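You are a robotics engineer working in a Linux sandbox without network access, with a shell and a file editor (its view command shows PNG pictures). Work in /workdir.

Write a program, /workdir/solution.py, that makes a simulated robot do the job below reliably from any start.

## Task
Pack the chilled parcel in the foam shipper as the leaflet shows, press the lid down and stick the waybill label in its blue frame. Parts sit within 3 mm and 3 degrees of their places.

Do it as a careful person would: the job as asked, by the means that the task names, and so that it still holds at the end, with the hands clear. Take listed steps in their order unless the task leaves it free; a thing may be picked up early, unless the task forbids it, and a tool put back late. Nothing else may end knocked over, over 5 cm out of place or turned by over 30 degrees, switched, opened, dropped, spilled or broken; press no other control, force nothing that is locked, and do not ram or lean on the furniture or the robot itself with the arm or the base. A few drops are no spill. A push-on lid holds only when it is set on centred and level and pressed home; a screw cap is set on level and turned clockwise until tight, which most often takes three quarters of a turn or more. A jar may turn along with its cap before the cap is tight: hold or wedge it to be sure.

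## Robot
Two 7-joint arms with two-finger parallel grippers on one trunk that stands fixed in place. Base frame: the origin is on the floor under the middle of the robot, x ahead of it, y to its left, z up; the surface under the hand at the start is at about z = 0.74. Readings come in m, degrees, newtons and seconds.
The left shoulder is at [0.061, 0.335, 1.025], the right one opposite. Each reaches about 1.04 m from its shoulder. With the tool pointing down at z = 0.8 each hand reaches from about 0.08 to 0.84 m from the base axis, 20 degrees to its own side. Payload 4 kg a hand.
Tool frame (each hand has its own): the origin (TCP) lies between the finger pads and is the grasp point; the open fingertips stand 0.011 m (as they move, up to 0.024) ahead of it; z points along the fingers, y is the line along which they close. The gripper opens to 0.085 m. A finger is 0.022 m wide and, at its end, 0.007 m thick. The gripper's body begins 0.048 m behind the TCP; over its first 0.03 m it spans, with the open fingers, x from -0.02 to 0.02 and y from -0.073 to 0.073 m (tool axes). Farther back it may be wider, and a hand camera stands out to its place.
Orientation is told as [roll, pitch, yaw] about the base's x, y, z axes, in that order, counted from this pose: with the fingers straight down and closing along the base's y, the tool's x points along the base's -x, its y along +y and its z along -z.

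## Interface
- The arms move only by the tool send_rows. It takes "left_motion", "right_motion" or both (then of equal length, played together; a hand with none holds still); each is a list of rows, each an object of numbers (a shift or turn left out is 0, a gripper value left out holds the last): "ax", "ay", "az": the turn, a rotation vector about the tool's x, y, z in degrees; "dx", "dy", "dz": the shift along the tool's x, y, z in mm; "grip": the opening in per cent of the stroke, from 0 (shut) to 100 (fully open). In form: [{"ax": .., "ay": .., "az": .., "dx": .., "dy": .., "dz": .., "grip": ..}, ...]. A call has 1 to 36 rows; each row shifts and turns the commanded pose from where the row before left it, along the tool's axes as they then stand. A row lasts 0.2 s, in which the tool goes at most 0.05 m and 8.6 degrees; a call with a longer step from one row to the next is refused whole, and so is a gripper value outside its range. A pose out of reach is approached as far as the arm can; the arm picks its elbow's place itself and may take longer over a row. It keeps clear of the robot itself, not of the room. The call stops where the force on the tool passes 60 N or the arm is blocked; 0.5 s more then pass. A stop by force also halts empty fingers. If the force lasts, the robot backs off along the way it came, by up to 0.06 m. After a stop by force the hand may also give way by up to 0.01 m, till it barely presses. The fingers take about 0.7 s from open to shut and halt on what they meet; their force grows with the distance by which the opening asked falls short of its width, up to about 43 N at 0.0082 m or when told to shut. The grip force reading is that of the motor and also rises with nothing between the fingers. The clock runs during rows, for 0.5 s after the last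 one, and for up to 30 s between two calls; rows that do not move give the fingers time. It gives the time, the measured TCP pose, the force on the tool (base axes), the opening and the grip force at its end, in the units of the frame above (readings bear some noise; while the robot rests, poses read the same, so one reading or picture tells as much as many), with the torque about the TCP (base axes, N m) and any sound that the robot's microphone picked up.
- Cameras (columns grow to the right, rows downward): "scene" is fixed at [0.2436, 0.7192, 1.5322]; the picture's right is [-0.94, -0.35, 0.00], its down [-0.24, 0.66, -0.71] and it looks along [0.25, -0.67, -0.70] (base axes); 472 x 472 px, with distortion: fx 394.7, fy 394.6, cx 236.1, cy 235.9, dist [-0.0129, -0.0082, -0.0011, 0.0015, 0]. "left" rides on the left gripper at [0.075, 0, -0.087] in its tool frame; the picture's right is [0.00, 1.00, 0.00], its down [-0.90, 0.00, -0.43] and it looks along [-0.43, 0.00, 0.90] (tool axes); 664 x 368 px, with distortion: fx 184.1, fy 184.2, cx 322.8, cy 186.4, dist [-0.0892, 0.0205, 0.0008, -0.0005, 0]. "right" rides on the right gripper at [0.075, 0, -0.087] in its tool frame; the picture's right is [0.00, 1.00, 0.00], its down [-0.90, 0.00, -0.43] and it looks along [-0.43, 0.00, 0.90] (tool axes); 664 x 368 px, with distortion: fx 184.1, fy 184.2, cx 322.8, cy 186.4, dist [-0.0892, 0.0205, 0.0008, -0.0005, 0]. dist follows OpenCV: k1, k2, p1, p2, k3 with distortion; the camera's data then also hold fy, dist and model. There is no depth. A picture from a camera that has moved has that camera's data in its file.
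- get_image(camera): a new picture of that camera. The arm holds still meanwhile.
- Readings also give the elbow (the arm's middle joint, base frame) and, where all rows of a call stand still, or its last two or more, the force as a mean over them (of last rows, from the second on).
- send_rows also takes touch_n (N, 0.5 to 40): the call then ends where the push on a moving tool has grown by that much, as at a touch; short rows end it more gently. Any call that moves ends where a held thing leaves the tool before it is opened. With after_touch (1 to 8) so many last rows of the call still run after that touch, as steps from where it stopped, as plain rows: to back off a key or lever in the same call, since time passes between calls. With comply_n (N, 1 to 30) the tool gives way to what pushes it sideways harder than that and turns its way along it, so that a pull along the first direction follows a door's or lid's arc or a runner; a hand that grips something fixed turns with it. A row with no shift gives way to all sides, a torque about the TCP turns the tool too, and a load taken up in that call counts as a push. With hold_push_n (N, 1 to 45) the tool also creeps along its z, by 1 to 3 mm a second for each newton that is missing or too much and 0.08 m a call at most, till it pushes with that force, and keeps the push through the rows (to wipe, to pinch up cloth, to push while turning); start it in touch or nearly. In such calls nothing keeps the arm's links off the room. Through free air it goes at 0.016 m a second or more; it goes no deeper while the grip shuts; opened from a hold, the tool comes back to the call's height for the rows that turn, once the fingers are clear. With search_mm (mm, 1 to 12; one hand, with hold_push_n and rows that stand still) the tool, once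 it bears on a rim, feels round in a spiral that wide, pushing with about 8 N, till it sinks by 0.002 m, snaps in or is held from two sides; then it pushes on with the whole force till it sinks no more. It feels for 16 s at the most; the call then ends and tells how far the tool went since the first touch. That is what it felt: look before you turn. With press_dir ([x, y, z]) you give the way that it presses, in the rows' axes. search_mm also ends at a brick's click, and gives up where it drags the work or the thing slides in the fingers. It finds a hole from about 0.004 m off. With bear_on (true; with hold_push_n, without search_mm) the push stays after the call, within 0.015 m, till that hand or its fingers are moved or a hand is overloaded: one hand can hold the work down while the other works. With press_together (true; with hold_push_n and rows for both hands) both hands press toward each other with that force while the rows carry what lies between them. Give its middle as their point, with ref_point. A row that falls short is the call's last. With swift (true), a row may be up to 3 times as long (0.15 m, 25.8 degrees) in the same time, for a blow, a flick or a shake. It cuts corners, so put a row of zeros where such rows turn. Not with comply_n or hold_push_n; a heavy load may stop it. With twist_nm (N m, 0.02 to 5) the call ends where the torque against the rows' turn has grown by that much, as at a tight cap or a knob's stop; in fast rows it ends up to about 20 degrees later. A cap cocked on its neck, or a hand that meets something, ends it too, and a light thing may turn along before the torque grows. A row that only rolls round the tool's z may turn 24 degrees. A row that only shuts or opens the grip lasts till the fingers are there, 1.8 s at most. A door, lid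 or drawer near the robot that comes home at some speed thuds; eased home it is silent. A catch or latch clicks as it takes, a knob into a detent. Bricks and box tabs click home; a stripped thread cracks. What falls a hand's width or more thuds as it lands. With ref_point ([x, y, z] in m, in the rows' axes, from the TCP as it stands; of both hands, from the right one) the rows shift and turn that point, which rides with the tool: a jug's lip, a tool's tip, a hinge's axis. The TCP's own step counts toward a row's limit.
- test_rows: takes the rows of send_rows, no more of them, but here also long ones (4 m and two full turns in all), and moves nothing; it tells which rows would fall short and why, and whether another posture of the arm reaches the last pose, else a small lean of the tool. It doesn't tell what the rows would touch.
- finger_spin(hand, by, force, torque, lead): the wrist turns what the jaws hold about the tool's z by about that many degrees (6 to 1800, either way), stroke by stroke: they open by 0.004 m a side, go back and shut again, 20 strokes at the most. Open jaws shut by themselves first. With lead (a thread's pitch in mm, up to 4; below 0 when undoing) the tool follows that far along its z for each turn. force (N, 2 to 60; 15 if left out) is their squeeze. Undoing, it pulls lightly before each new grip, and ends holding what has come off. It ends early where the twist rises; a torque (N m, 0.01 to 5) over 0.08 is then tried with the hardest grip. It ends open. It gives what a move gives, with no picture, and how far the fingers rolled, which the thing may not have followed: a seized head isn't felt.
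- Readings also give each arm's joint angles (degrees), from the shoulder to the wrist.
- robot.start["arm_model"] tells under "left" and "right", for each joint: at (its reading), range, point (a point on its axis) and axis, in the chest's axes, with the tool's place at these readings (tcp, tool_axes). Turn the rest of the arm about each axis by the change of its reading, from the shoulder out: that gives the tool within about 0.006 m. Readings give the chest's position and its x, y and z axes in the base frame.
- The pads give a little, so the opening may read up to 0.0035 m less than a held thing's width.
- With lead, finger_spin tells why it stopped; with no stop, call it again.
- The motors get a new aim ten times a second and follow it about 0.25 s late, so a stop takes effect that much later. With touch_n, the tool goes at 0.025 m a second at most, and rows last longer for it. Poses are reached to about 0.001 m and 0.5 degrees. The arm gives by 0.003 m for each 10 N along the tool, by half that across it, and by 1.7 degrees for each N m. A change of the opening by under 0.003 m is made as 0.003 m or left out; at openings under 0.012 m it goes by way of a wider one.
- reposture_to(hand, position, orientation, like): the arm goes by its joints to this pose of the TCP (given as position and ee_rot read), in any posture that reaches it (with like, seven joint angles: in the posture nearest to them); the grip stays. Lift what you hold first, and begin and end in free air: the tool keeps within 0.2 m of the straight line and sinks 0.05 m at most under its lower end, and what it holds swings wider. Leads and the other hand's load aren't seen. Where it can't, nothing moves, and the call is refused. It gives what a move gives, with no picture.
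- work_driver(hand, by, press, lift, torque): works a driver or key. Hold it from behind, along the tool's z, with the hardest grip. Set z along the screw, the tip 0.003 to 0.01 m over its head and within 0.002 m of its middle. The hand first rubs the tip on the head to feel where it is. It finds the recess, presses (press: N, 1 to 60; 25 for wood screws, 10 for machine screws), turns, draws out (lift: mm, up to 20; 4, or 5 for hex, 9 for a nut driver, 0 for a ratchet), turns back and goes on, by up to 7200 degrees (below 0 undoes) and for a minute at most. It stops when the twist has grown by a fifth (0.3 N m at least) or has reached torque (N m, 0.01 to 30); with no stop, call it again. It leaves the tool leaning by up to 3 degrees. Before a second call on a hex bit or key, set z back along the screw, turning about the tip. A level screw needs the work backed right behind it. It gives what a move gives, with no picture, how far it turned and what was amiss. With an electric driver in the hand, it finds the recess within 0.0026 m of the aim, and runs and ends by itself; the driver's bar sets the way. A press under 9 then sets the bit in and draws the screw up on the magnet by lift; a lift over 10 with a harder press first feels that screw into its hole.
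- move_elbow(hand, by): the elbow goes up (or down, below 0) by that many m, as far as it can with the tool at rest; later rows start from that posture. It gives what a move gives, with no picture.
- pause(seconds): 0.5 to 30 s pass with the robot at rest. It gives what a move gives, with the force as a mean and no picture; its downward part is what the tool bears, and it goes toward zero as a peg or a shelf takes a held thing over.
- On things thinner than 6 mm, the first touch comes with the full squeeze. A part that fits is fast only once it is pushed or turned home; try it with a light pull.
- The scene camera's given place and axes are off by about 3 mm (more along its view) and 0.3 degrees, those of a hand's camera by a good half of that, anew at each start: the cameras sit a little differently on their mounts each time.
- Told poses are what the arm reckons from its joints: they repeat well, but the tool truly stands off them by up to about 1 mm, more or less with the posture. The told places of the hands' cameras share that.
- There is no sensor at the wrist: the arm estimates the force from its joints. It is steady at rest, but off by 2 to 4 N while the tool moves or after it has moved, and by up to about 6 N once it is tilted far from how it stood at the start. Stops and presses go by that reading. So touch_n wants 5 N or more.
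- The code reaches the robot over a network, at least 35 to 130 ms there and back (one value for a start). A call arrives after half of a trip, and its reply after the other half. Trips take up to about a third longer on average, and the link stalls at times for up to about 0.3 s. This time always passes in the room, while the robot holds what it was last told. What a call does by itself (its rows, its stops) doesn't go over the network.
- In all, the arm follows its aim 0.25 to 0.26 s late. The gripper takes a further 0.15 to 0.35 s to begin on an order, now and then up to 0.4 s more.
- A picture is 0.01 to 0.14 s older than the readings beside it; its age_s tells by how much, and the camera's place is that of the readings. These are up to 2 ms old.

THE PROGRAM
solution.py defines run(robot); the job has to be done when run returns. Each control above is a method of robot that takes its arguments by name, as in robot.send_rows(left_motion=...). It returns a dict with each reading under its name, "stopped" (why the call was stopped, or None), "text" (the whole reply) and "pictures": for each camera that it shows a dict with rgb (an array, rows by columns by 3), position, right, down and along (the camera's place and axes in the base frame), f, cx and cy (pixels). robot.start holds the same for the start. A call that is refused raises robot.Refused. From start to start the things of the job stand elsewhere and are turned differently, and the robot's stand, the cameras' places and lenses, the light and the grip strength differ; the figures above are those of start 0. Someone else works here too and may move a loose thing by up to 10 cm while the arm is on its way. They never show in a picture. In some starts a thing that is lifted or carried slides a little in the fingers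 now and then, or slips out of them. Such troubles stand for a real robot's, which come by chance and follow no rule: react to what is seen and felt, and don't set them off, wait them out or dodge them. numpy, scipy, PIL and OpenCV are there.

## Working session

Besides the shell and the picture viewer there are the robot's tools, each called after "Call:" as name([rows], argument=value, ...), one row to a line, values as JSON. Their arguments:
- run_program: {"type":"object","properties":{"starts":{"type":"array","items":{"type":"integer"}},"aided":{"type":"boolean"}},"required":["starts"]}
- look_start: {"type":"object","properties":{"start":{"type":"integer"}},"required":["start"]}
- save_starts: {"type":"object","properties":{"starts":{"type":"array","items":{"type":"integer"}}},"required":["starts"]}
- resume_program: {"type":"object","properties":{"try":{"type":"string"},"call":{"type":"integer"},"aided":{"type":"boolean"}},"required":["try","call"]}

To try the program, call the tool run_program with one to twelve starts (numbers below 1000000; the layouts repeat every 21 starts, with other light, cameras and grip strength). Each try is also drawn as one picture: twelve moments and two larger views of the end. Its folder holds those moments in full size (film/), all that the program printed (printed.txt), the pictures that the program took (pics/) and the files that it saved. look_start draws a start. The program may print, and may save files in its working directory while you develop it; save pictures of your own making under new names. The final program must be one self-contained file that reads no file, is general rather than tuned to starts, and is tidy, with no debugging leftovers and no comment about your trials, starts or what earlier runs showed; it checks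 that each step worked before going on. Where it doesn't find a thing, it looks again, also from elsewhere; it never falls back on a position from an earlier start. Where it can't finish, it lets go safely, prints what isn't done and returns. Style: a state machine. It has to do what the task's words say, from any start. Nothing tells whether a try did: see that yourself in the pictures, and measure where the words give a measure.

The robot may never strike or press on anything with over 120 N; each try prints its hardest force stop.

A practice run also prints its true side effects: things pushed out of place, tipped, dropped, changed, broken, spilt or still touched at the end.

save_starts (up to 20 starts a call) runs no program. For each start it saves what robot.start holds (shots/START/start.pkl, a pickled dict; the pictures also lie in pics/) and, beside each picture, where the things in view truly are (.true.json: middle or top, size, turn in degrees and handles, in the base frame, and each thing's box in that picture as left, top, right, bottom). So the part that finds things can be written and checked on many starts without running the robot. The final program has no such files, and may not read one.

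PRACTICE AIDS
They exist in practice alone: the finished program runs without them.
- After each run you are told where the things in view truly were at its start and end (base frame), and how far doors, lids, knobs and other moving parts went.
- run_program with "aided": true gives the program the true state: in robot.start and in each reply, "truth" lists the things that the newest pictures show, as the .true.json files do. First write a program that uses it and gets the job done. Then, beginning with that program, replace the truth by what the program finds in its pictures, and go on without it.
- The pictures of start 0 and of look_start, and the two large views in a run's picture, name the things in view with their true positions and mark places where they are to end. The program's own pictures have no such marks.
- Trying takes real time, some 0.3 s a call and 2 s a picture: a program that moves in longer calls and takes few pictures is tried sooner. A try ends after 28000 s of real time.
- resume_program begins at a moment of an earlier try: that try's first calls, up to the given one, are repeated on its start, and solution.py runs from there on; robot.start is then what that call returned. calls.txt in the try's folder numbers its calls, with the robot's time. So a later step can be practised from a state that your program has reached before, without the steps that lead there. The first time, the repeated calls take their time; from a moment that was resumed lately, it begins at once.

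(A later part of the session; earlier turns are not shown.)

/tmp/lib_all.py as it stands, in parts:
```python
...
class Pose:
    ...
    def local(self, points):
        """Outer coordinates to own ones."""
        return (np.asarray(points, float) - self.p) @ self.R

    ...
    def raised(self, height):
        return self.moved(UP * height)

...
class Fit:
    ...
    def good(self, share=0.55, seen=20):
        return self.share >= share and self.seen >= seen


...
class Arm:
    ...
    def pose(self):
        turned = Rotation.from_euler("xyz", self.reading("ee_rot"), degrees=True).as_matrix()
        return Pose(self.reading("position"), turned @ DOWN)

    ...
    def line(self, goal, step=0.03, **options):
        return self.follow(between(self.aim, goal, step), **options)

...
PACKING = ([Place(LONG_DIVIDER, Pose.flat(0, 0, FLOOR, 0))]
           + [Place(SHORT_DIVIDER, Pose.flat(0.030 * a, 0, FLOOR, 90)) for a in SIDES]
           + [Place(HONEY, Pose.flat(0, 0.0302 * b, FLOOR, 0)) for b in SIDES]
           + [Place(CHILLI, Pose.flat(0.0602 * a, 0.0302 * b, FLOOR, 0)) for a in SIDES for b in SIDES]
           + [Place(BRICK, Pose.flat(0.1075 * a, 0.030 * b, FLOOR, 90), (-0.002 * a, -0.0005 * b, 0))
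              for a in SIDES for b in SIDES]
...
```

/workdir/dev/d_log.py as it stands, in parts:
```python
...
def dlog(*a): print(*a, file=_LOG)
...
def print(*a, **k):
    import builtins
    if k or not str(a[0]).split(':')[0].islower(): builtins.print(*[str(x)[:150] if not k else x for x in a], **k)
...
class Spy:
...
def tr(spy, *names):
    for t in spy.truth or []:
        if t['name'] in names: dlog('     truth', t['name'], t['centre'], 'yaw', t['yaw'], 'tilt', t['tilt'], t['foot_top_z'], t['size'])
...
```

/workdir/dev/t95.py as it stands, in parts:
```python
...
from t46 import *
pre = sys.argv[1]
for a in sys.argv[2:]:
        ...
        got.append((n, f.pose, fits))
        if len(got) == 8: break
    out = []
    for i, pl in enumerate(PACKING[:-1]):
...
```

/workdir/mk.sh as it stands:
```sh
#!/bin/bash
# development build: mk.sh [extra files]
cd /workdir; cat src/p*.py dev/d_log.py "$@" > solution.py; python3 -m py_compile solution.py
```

View /workdir/v/open.png

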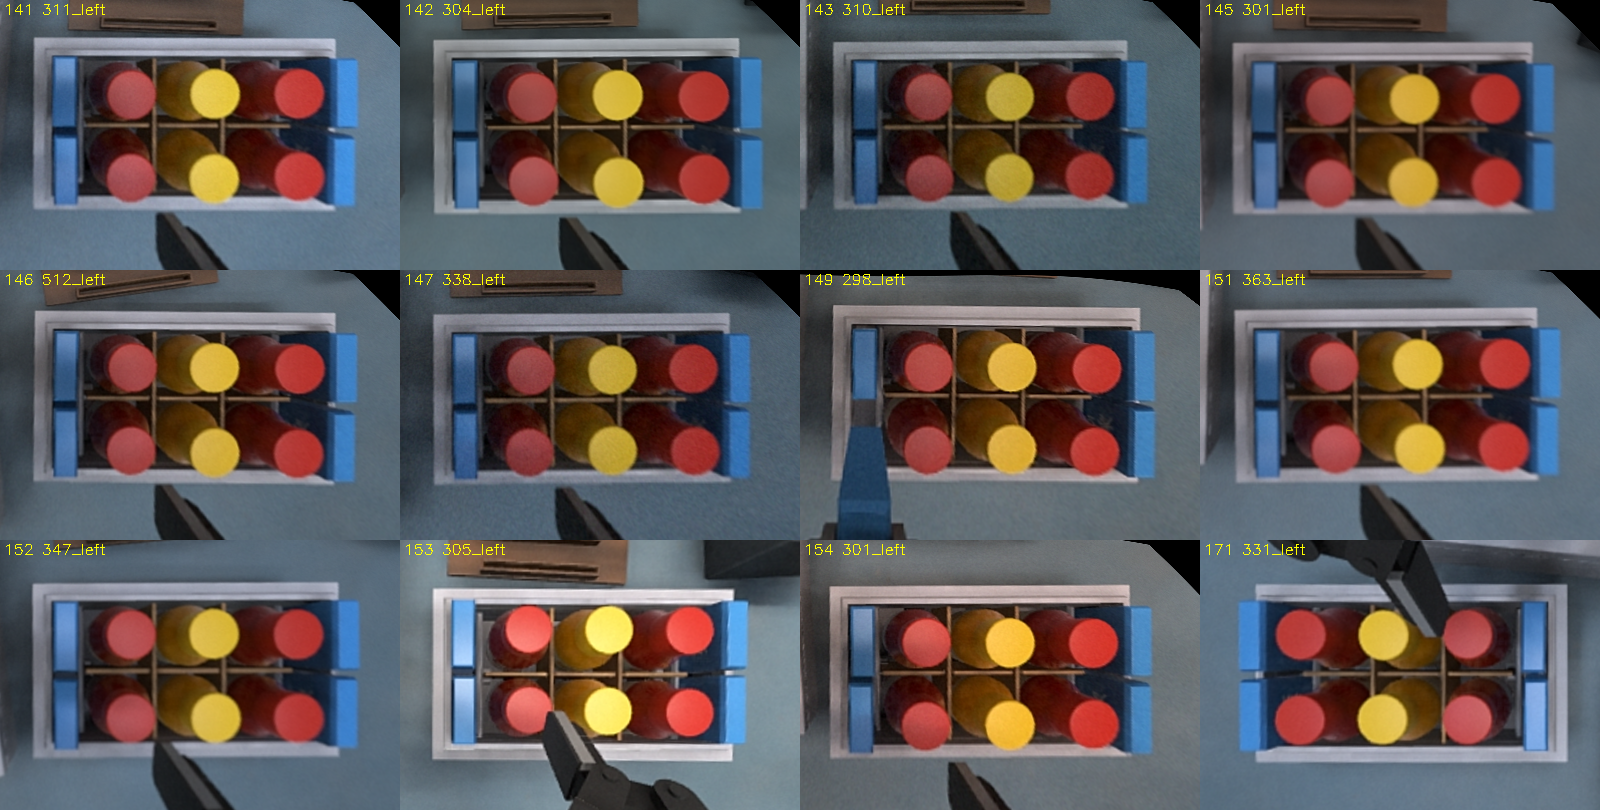

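View /workdir/v/shut.png

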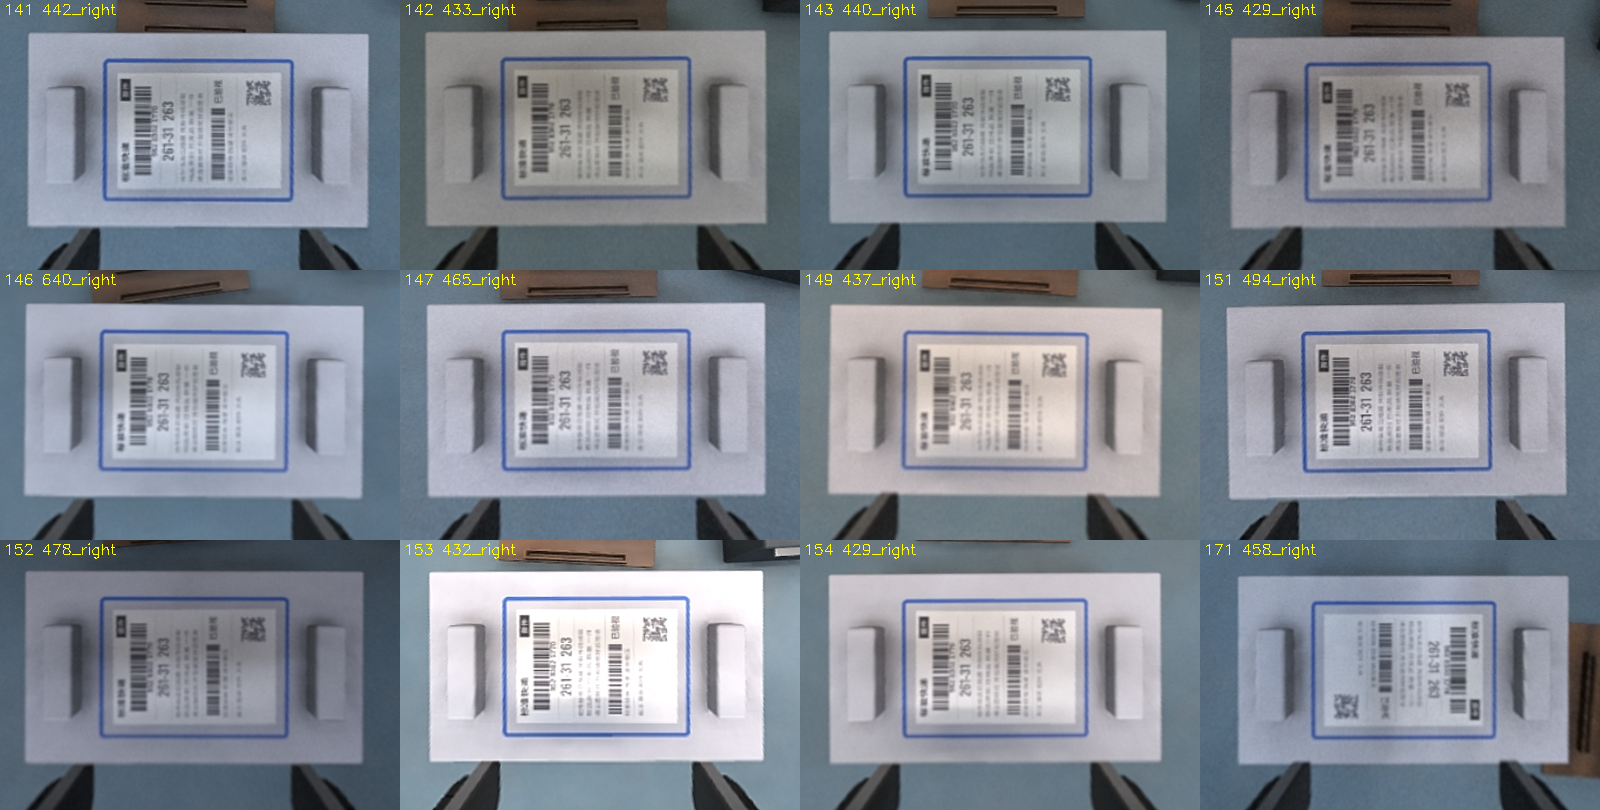

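```bash
cd /workdir/dev; python3 - <<'E'
s = open('t95.py').read()
s = s.replace("if len(got) == 8: break", "if len(got) == 24: break")
i = s.index("    out = []")
s = s[:i] + '''    for i in PARTS[s]:
        pl = PACKING[i]; print(s, pl.kind.name, i)
        print('   ', [(n[:3], round(fits[i].share, 2), np.round((sh @ pl.pose).local(fits[i].pose.p)[:2] * 1000, 1).tolist()) for n, sh, fits in got if fits[i].good(0.5, 12)])
'''
s = s.replace("pre = sys.argv[1]", "pre = sys.argv[1]; PARTS = {'147': [5], '171': [0, 3], '151': [8]}")
open('t96.py', 'w').write(s)
E
python3 t96.py 109 147:0.571,-0.093,-91 171:0.484,0.077,4 151:0.556,0.034,-90
python3 - <<'E'
import cv2, numpy as np
R='/workdir/runs/109_start146/pics/'
N=['091_right','109_right','119_right','125_right','139_left','144_right','153_left','159_right','181_left','210_left','224_right','235_right']
L=[]
for n in N:
    im=cv2.resize(cv2.imread(R+n+'.png'),(498,276)); cv2.putText(im,n,(3,14),0,0.5,(0,255,255)); L.append(im)
cv2.imwrite('/workdir/v/seq.png',np.vstack([np.hstack(L[i:i+3]) for i in range(0,12,3)]))
E
```

```text
147 chilli sauce bottle 5
    [('338', 0.5, [-0.7, 0.1]), ('331', 0.59, [-1.0, -0.1]), ('302', 0.62, [-1.0, -0.1]), ('283', 0.59, [-0.4, -0.4]), ('274', 0.68, [-0.5, -0.3]), ('263', 0.71, [-2.8, -1.3]), ('256', 0.62, [-1.0, -1.2]), ('242', 0.85, [-0.4, -0.5])]
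171 long divider 0
    [('331', 0.9, [-0.6, -0.2]), ('325', 0.94, [-3.2, 0.5]), ('296', 0.94, [-0.8, -0.4]), ('289', 0.85, [-0.9, -0.4]), ('257', 0.63, [-0.5, -0.2]), ('228', 0.74, [-0.0, 0.1]), ('221', 0.73, [-0.0, -0.0]), ('208', 0.91, [-1.8, -0.1]), ('201', 0.62, [0.6, -0.1]), ('190', 0.93, [-0.7, 0.1]), ('182', 0.88, [-0.8, 0.1]), ('171', 0.71, [-0.9, 0.1])]
171 honey bottle 3
    [('331', 0.92, [-2.2, -0.8]), ('325', 0.97, [-2.2, -0.5]), ('314', 0.84, [-2.0, 0.5]), ('308', 0.95, [-2.1, 0.4]), ('296', 0.86, [-0.7, -0.2]), ('289', 0.79, [-0.6, -0.3]), ('279', 0.83, [-0.6, 0.1]), ('272', 0.89, [-0.3, 0.5]), ('257', 0.52, [-1.3, -0.0]), ('228', 0.63, [-1.1, -0.3]), ('208', 0.63, [-1.2, -0.2]), ('201', 0.81, [1.1, -0.3]), ('190', 0.84, [-0.5, -0.4]), ('182', 0.89, [-0.5, -0.3]), ('171', 0.69, [-0.7, 0.2])]
151 chilli sauce bottle 8
    [('363', 0.63, [2.6, 0.4]), ('353', 0.7, [3.4, 0.8]), ('341', 0.61, [3.1, 0.3]), ('334', 0.69, [3.6, 0.2]), ('317', 0.76, [2.8, 0.8]), ('310', 0.89, [2.5, 0.6]), ('256', 0.74, [2.1, 0.2]), ('247', 0.73, [2.4, 0.3]), ('224', 0.92, [2.0, 0.7]), ('189', 0.88, [2.7, 1.0]), ('170', 0.73, [2.4, 0.4])]
```

View /workdir/v/seq.png

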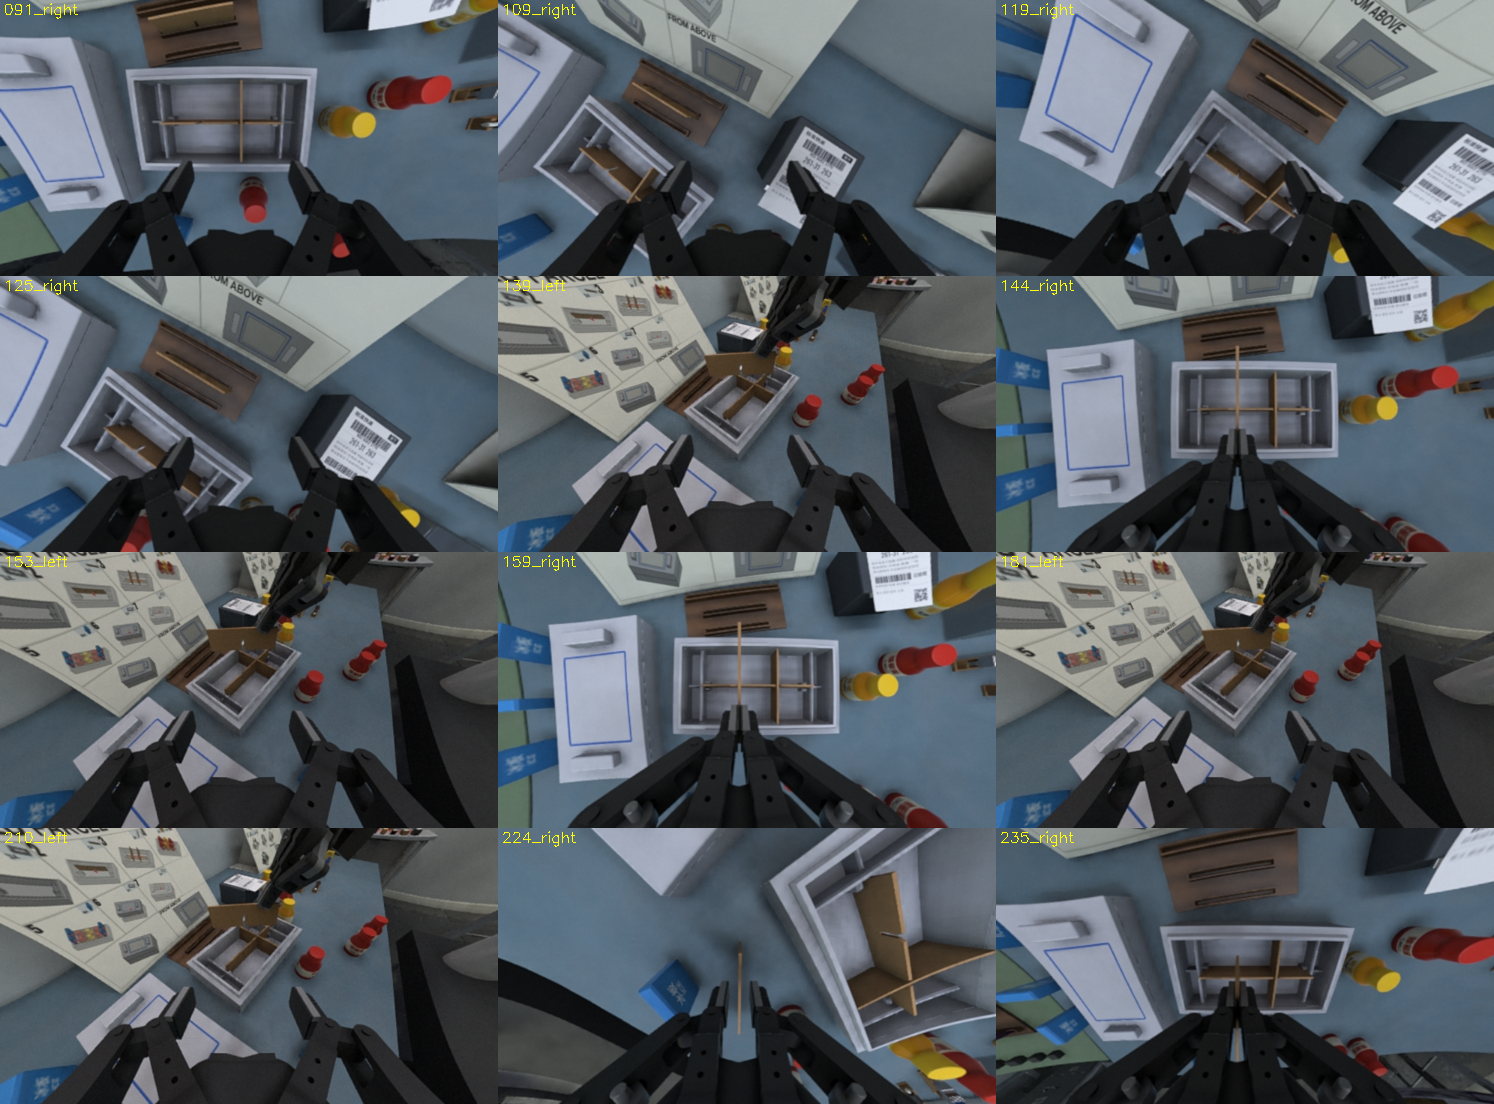

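```bash
cd /workdir; grep -n get_image runs/109_start146/calls.txt | sed -n 26,32p; sed -n 112,135p runs/109_start146/calls.txt; cat runs/109_start146/pics/144_right.json; grep -n "def rescue_plan" -A48 src/p69_fallen.py
```

```text
116:116 157.5 s get_image
121:121 163.5 s get_image
129:129 174.8 s get_image
134:134 181.3 s get_image
140:140 187.8 s get_image
146:146 194.1 s get_image
154:154 205.3 s get_image
112 149.9 s test_rows
113 153.3 s send_rows
114 153.3 s test_rows
115 157.5 s send_rows
116 157.5 s get_image
117 157.7 s test_rows
118 161.6 s send_rows
119 161.7 s test_rows
120 163.5 s send_rows
121 163.5 s get_image
122 166.3 s send_rows
123 167.9 s send_rows
124 168.9 s send_rows
125 169.0 s test_rows
126 170.8 s send_rows
127 170.9 s test_rows
128 174.8 s send_rows
129 174.8 s get_image
130 175.2 s test_rows
131 179.4 s send_rows
132 179.5 s test_rows
133 181.2 s send_rows
134 181.3 s get_image
135 184.2 s send_rows
{"position": [0.6089, -0.0059, 1.011], "right": [-0.144, -0.9896, 0.0011], "down": [-0.9895, 0.144, -0.0145], "along": [0.0141, -0.0032, -0.9999], "f": 184.1, "cx": 322.8, "cy": 186.4, "fy": 184.2, "dist": [-0.0892, 0.0205, 0.0008, -0.0005, 0], "model": "radial", "age_s": 0.12}246:def rescue_plan(room, arms, thing, target, place):
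247-    """The easiest way to pack a fallen part: in the grasp that takes it up, or else with the other hand. Or None."""
248-    grasps = list(clear_pinches(room, thing))
249-    usual = [] if thing.kind in DIVIDERS else GRASPS[thing.kind]
250-    direct = best_plan(room, arms, thing, usual + grasps, target, place)
251-    if direct or len(arms) < 2:
252-        return direct
253-    picks = [Plan(arm, thing, grasp, None, 0, grasp.cost + pick_effort(room, arm, thing, grasp))
254-             for arm in arms for grasp in grasps]
255-    puts = [plan for arm in arms for grasp in GRASPS[thing.kind] if not grasp.tipped.tilt
256-            for plan in [best_put(room, arm, thing, grasp, target, place)] if np.isfinite(plan.cost)]
257-    pairs = sorted(((pick.cost + put.cost, pick, put) for pick in picks for put in puts
258-                    if np.isfinite(pick.cost) and pick.arm is not put.arm), key=first)
259-    pairs, options = (pair for pair in pairs if hands_apart(pair[1].grasp, pair[2].grasp) > 0.015), []
260-    for cost, pick, put in itertools.islice(pairs, 24):
261-        extra, pose = meeting(room, pick, put)
262-        options.append((cost + extra, pick, put, pose))
263-    cost, pick, put, pose = min(options, key=first, default=(np.inf, None, None, None))
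264-    if not np.isfinite(cost):
265-        return None
266-    pick.place, pick.sequel = Place(thing.kind, pose, packed=False), put
267-    return pick
268-
269-
270-def free_shifts(room, thing):
271-    """The level shifts by which a fallen part can be slid, each with a cost that is low where it can be pinched."""
272-    look, middle = LOOKS[thing.kind], thing.middle()
273-    points = thing.pose.at(look.points[::3] + look.middle)
274-    least = min(room.gaps(points, thing).min(), 0) - 0.002
275-    ends = middle + np.outer(SIDES, thing.pose.R[:, 0]) * max(thing.kind.size - 0.03, 0)
276-    ends[:, 2] = TABLE + 0.01
277-    hands = [grasp.on(thing).at(hand_points(grasp.opening)) for grasp in pinches(thing)]
278-    hands = [hand for hand in hands if TABLE < hand[:, 2].min()]
279-    hands = hands[::len(hands) // 60 + 1]
280-    for side in [*range(0, 360, 15), *(end + off for end in (0, 180) for off in (-7, -3, 3, 7))]:
281-        for shift in np.outer(np.arange(0.01, 0.2, 0.01), heading(thing.pose.yaw + side)):
282-            if room.gaps(points + shift, thing).min() < least:
283-                break
284-            free = max(room.gaps(end[None] + shift, thing, 0.07)[1:].min() for end in ends)
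285-            fitting = sum(room.gaps(hand + shift, thing, 0.004)[1:].min() > 0.003 for hand in hands)
286-            remote = max(abs(middle[0] + shift[0] - 0.52) - 0.18, 0)
287-            yield 30 * np.linalg.norm(shift) - 400 * free + 40 / (1 + fitting / 3) + 200 * remote, shift
288-
289-
290-def drag_spots(room, thing):
291-    """Where the fingertips can slide a fallen part from, each spot with its cost and the way that it demands:
292-    on the part's top or, better, on the table or rack behind one of a divider's edges."""
293-    look, kind = LOOKS[thing.kind], thing.kind
294-    tops = thing.pose.at(look.points + look.middle)[unit(look.normals) @ thing.pose.R[2] > 0.7]
```

```bash
cd /workdir; cat > dev/x52.py <<'E'
def HOOK(job, spy):
    arm = job.arms[1]; r = job.link.readings
    dlog({k: v for k, v in r.items() if k.startswith('right_')}); dlog('stopped', r.get('stopped')); dlog(r.get('text', '')[:300])
    job.link.robot.get_image(camera='right'); tr(spy, 'short divider', 'foam shipper', 'long divider', 'chilli sauce bottle')
    job.link.robot.get_image(camera='scene')
    for k in range(3):
        arm.aim = arm.pose; arm.line(arm.aim.raised(-0.004), 0.002, touch_n=8)
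Spy.report = lambda s, cam: None
E
./mk.sh dev/x52.py
```

```text
(no output)
```

Call:
resume_program(try="109_start146", call=123, aided=true)

```text
start 146: the program ran to its end; ended at 172 s after 5 calls; force stops 0; side effects: cold cross0 is still touched; picture: runs/110_start146/film.png
truly, at the start (base frame, m): foam shipper middle [0.618, -0.038, 0.771], turned -98.0 degrees; long divider middle [0.813, -0.02, 0.767], turned -90.0 degrees; short divider middle [0.775, -0.02, 0.767], turned -90.0 degrees; short divider middle [0.737, -0.02, 0.767], turned -90.0 degrees; chilli sauce bottle middle [0.472, -0.069, 0.779], turned -14.0 degrees; honey bottle middle [0.591, -0.236, 0.779], turned -107.0 degrees; chilli sauce bottle middle [0.361, -0.22, 0.779], turned -90.0 degrees; chilli sauce bottle middle [0.626, -0.334, 0.779], turned 99.0 degrees; honey bottle middle [0.743, -0.421, 0.779], turned -20.0 degrees; chilli sauce bottle middle [0.327, -0.307, 0.779], turned 42.0 degrees; ice brick middle [0.409, 0.101, 0.774], turned 161.0 degrees; ice brick middle [0.544, 0.4, 0.774], turned 91.0 degrees; ice brick middle [0.75, 0.368, 0.774], turned 73.0 degrees; ice brick middle [0.644, 0.376, 0.774], turned -3.0 degrees; foam lid middle [0.634, 0.233, 0.777], turned -3.0 degrees; waybill label middle [0.774, -0.287, 0.815], turned -91.0 degrees
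truly, at the end (base frame, m): foam shipper middle [0.618, -0.037, 0.771], turned -98.0 degrees; long divider middle [0.619, -0.037, 0.777], turned -98.0 degrees; short divider middle [0.621, -0.007, 0.847], turned 172.0 degrees; short divider middle [0.614, -0.067, 0.777], turned 172.0 degrees; chilli sauce bottle middle [0.472, -0.069, 0.779], turned -14.0 degrees; honey bottle middle [0.591, -0.236, 0.779], turned -107.0 degrees; chilli sauce bottle middle [0.361, -0.22, 0.779], turned -90.0 degrees; chilli sauce bottle middle [0.626, -0.334, 0.779], turned 99.0 degrees; honey bottle middle [0.743, -0.421, 0.779], turned -20.0 degrees; chilli sauce bottle middle [0.327, -0.307, 0.779], turned 42.0 degrees; ice brick middle [0.409, 0.101, 0.774], turned 161.0 degrees; ice brick middle [0.544, 0.4, 0.774], turned 91.0 degrees; ice brick middle [0.75, 0.368, 0.774], turned 73.0 degrees; ice brick middle [0.644, 0.376, 0.774], turned -3.0 degrees; foam lid middle [0.634, 0.233, 0.777], turned -3.0 degrees; waybill label middle [0.774, -0.287, 0.815], turned -91.0 degrees
```

```bash
cd /workdir; cp sol_v10.py solution.py; cut -c1-600 runs/110_start146/log.txt
```

```text
{'right_position': [0.5813, -0.0009, 0.8999], 'right_ee_rot': [0.0, 26.3, 171.8], 'right_contact_force': [-1.1, 1.2, -1.9], 'right_ft_torque': [-0.08, -0.25, -0.02], 'right_gripper_width': 0.0027, 'right_grasp_force': 28.3, 'right_joint angles': [52.2, 38.7, 17.1, 86.7, 14.1, 38.9, -58.4], 'right_elbow': [0.2269, -0.1241, 1.3519]}
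stopped None
clock: 167.9
left_position: [0.42, 0.4498, 1.0201]
left_ee_rot: [0.1, -0.4, 179.9]
left_contact_force: [0.1, -1.1, -0.1]
left_ft_torque: [0.08, 0.05, 0.02]
left_gripper_width: 0.0853
left_grasp_force: 0.1
left_joint angles: [-16.1, 11.7, 3.1, 98.2, -0.6, 70.5, 19.4]
left_elbow: [0.1409, 0.359, 1.437
     truth foam shipper [0.618, -0.037, 0.771] yaw -98.0 tilt 0 [0.74, 0.803] [0.273, 0.156, 0.063]
     truth long divider [0.619, -0.037, 0.777] yaw -98.0 tilt 0 [0.755, 0.799] [0.179, 0.003, 0.044]
     truth short divider [0.622, -0.007, 0.859] yaw 172.0 tilt 4 [0.834, 0.885] [0.118, 0.003, 0.044]
     truth short divider [0.614, -0.067, 0.777] yaw 172.0 tilt 0 [0.755, 0.799] [0.118, 0.003, 0.044]
     truth chilli sauce bottle [0.472, -0.069, 0.779] yaw -14.0 tilt 0 [0.74, 0.818] [0.052, 0.052, 0.078]
     truth chilli sauce bottle [0.361, -0.22, 0.779] yaw -90.0 tilt 0 [0.74, 0.818] [0.052, 0.052, 0.078]
     truth chilli sauce bottle [0.626, -0.334, 0.779] yaw 99.0 tilt 0 [0.74, 0.818] [0.052, 0.052, 0.078]
     truth chilli sauce bottle [0.327, -0.307, 0.779] yaw 42.0 tilt 0 [0.74, 0.818] [0.052, 0.052, 0.078]
  #3 t169.5 send_ r n4 [0.5809, -0.0012, 0.8957] F [-0.5, 0.5, 0.4] w 0.0027 28.4 q [52, 39, 17, 87, 14, 38, -58] 
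  #4 t170.8 send_ r n4 [0.581, -0.0011, 0.8923] F [0.0, 0.8, 0.0] w 0.0027 28.8 q [52, 39, 17, 87, 14, 38, -59] 
  #5 t172.2 send_ r n4 [0.581, -0.0011, 0.8875] F [-0.4, 1.0, 1.2] w 0.0027 28.5 q [52, 40, 17, 87, 14, 37, -59] 
== end t172.2
```

```bash
cd /workdir; cmp solution.py sol_v10.py && cat src/p*.py | cmp - solution.py && echo "real v10 in place"
```

```text
real v10 in place
```

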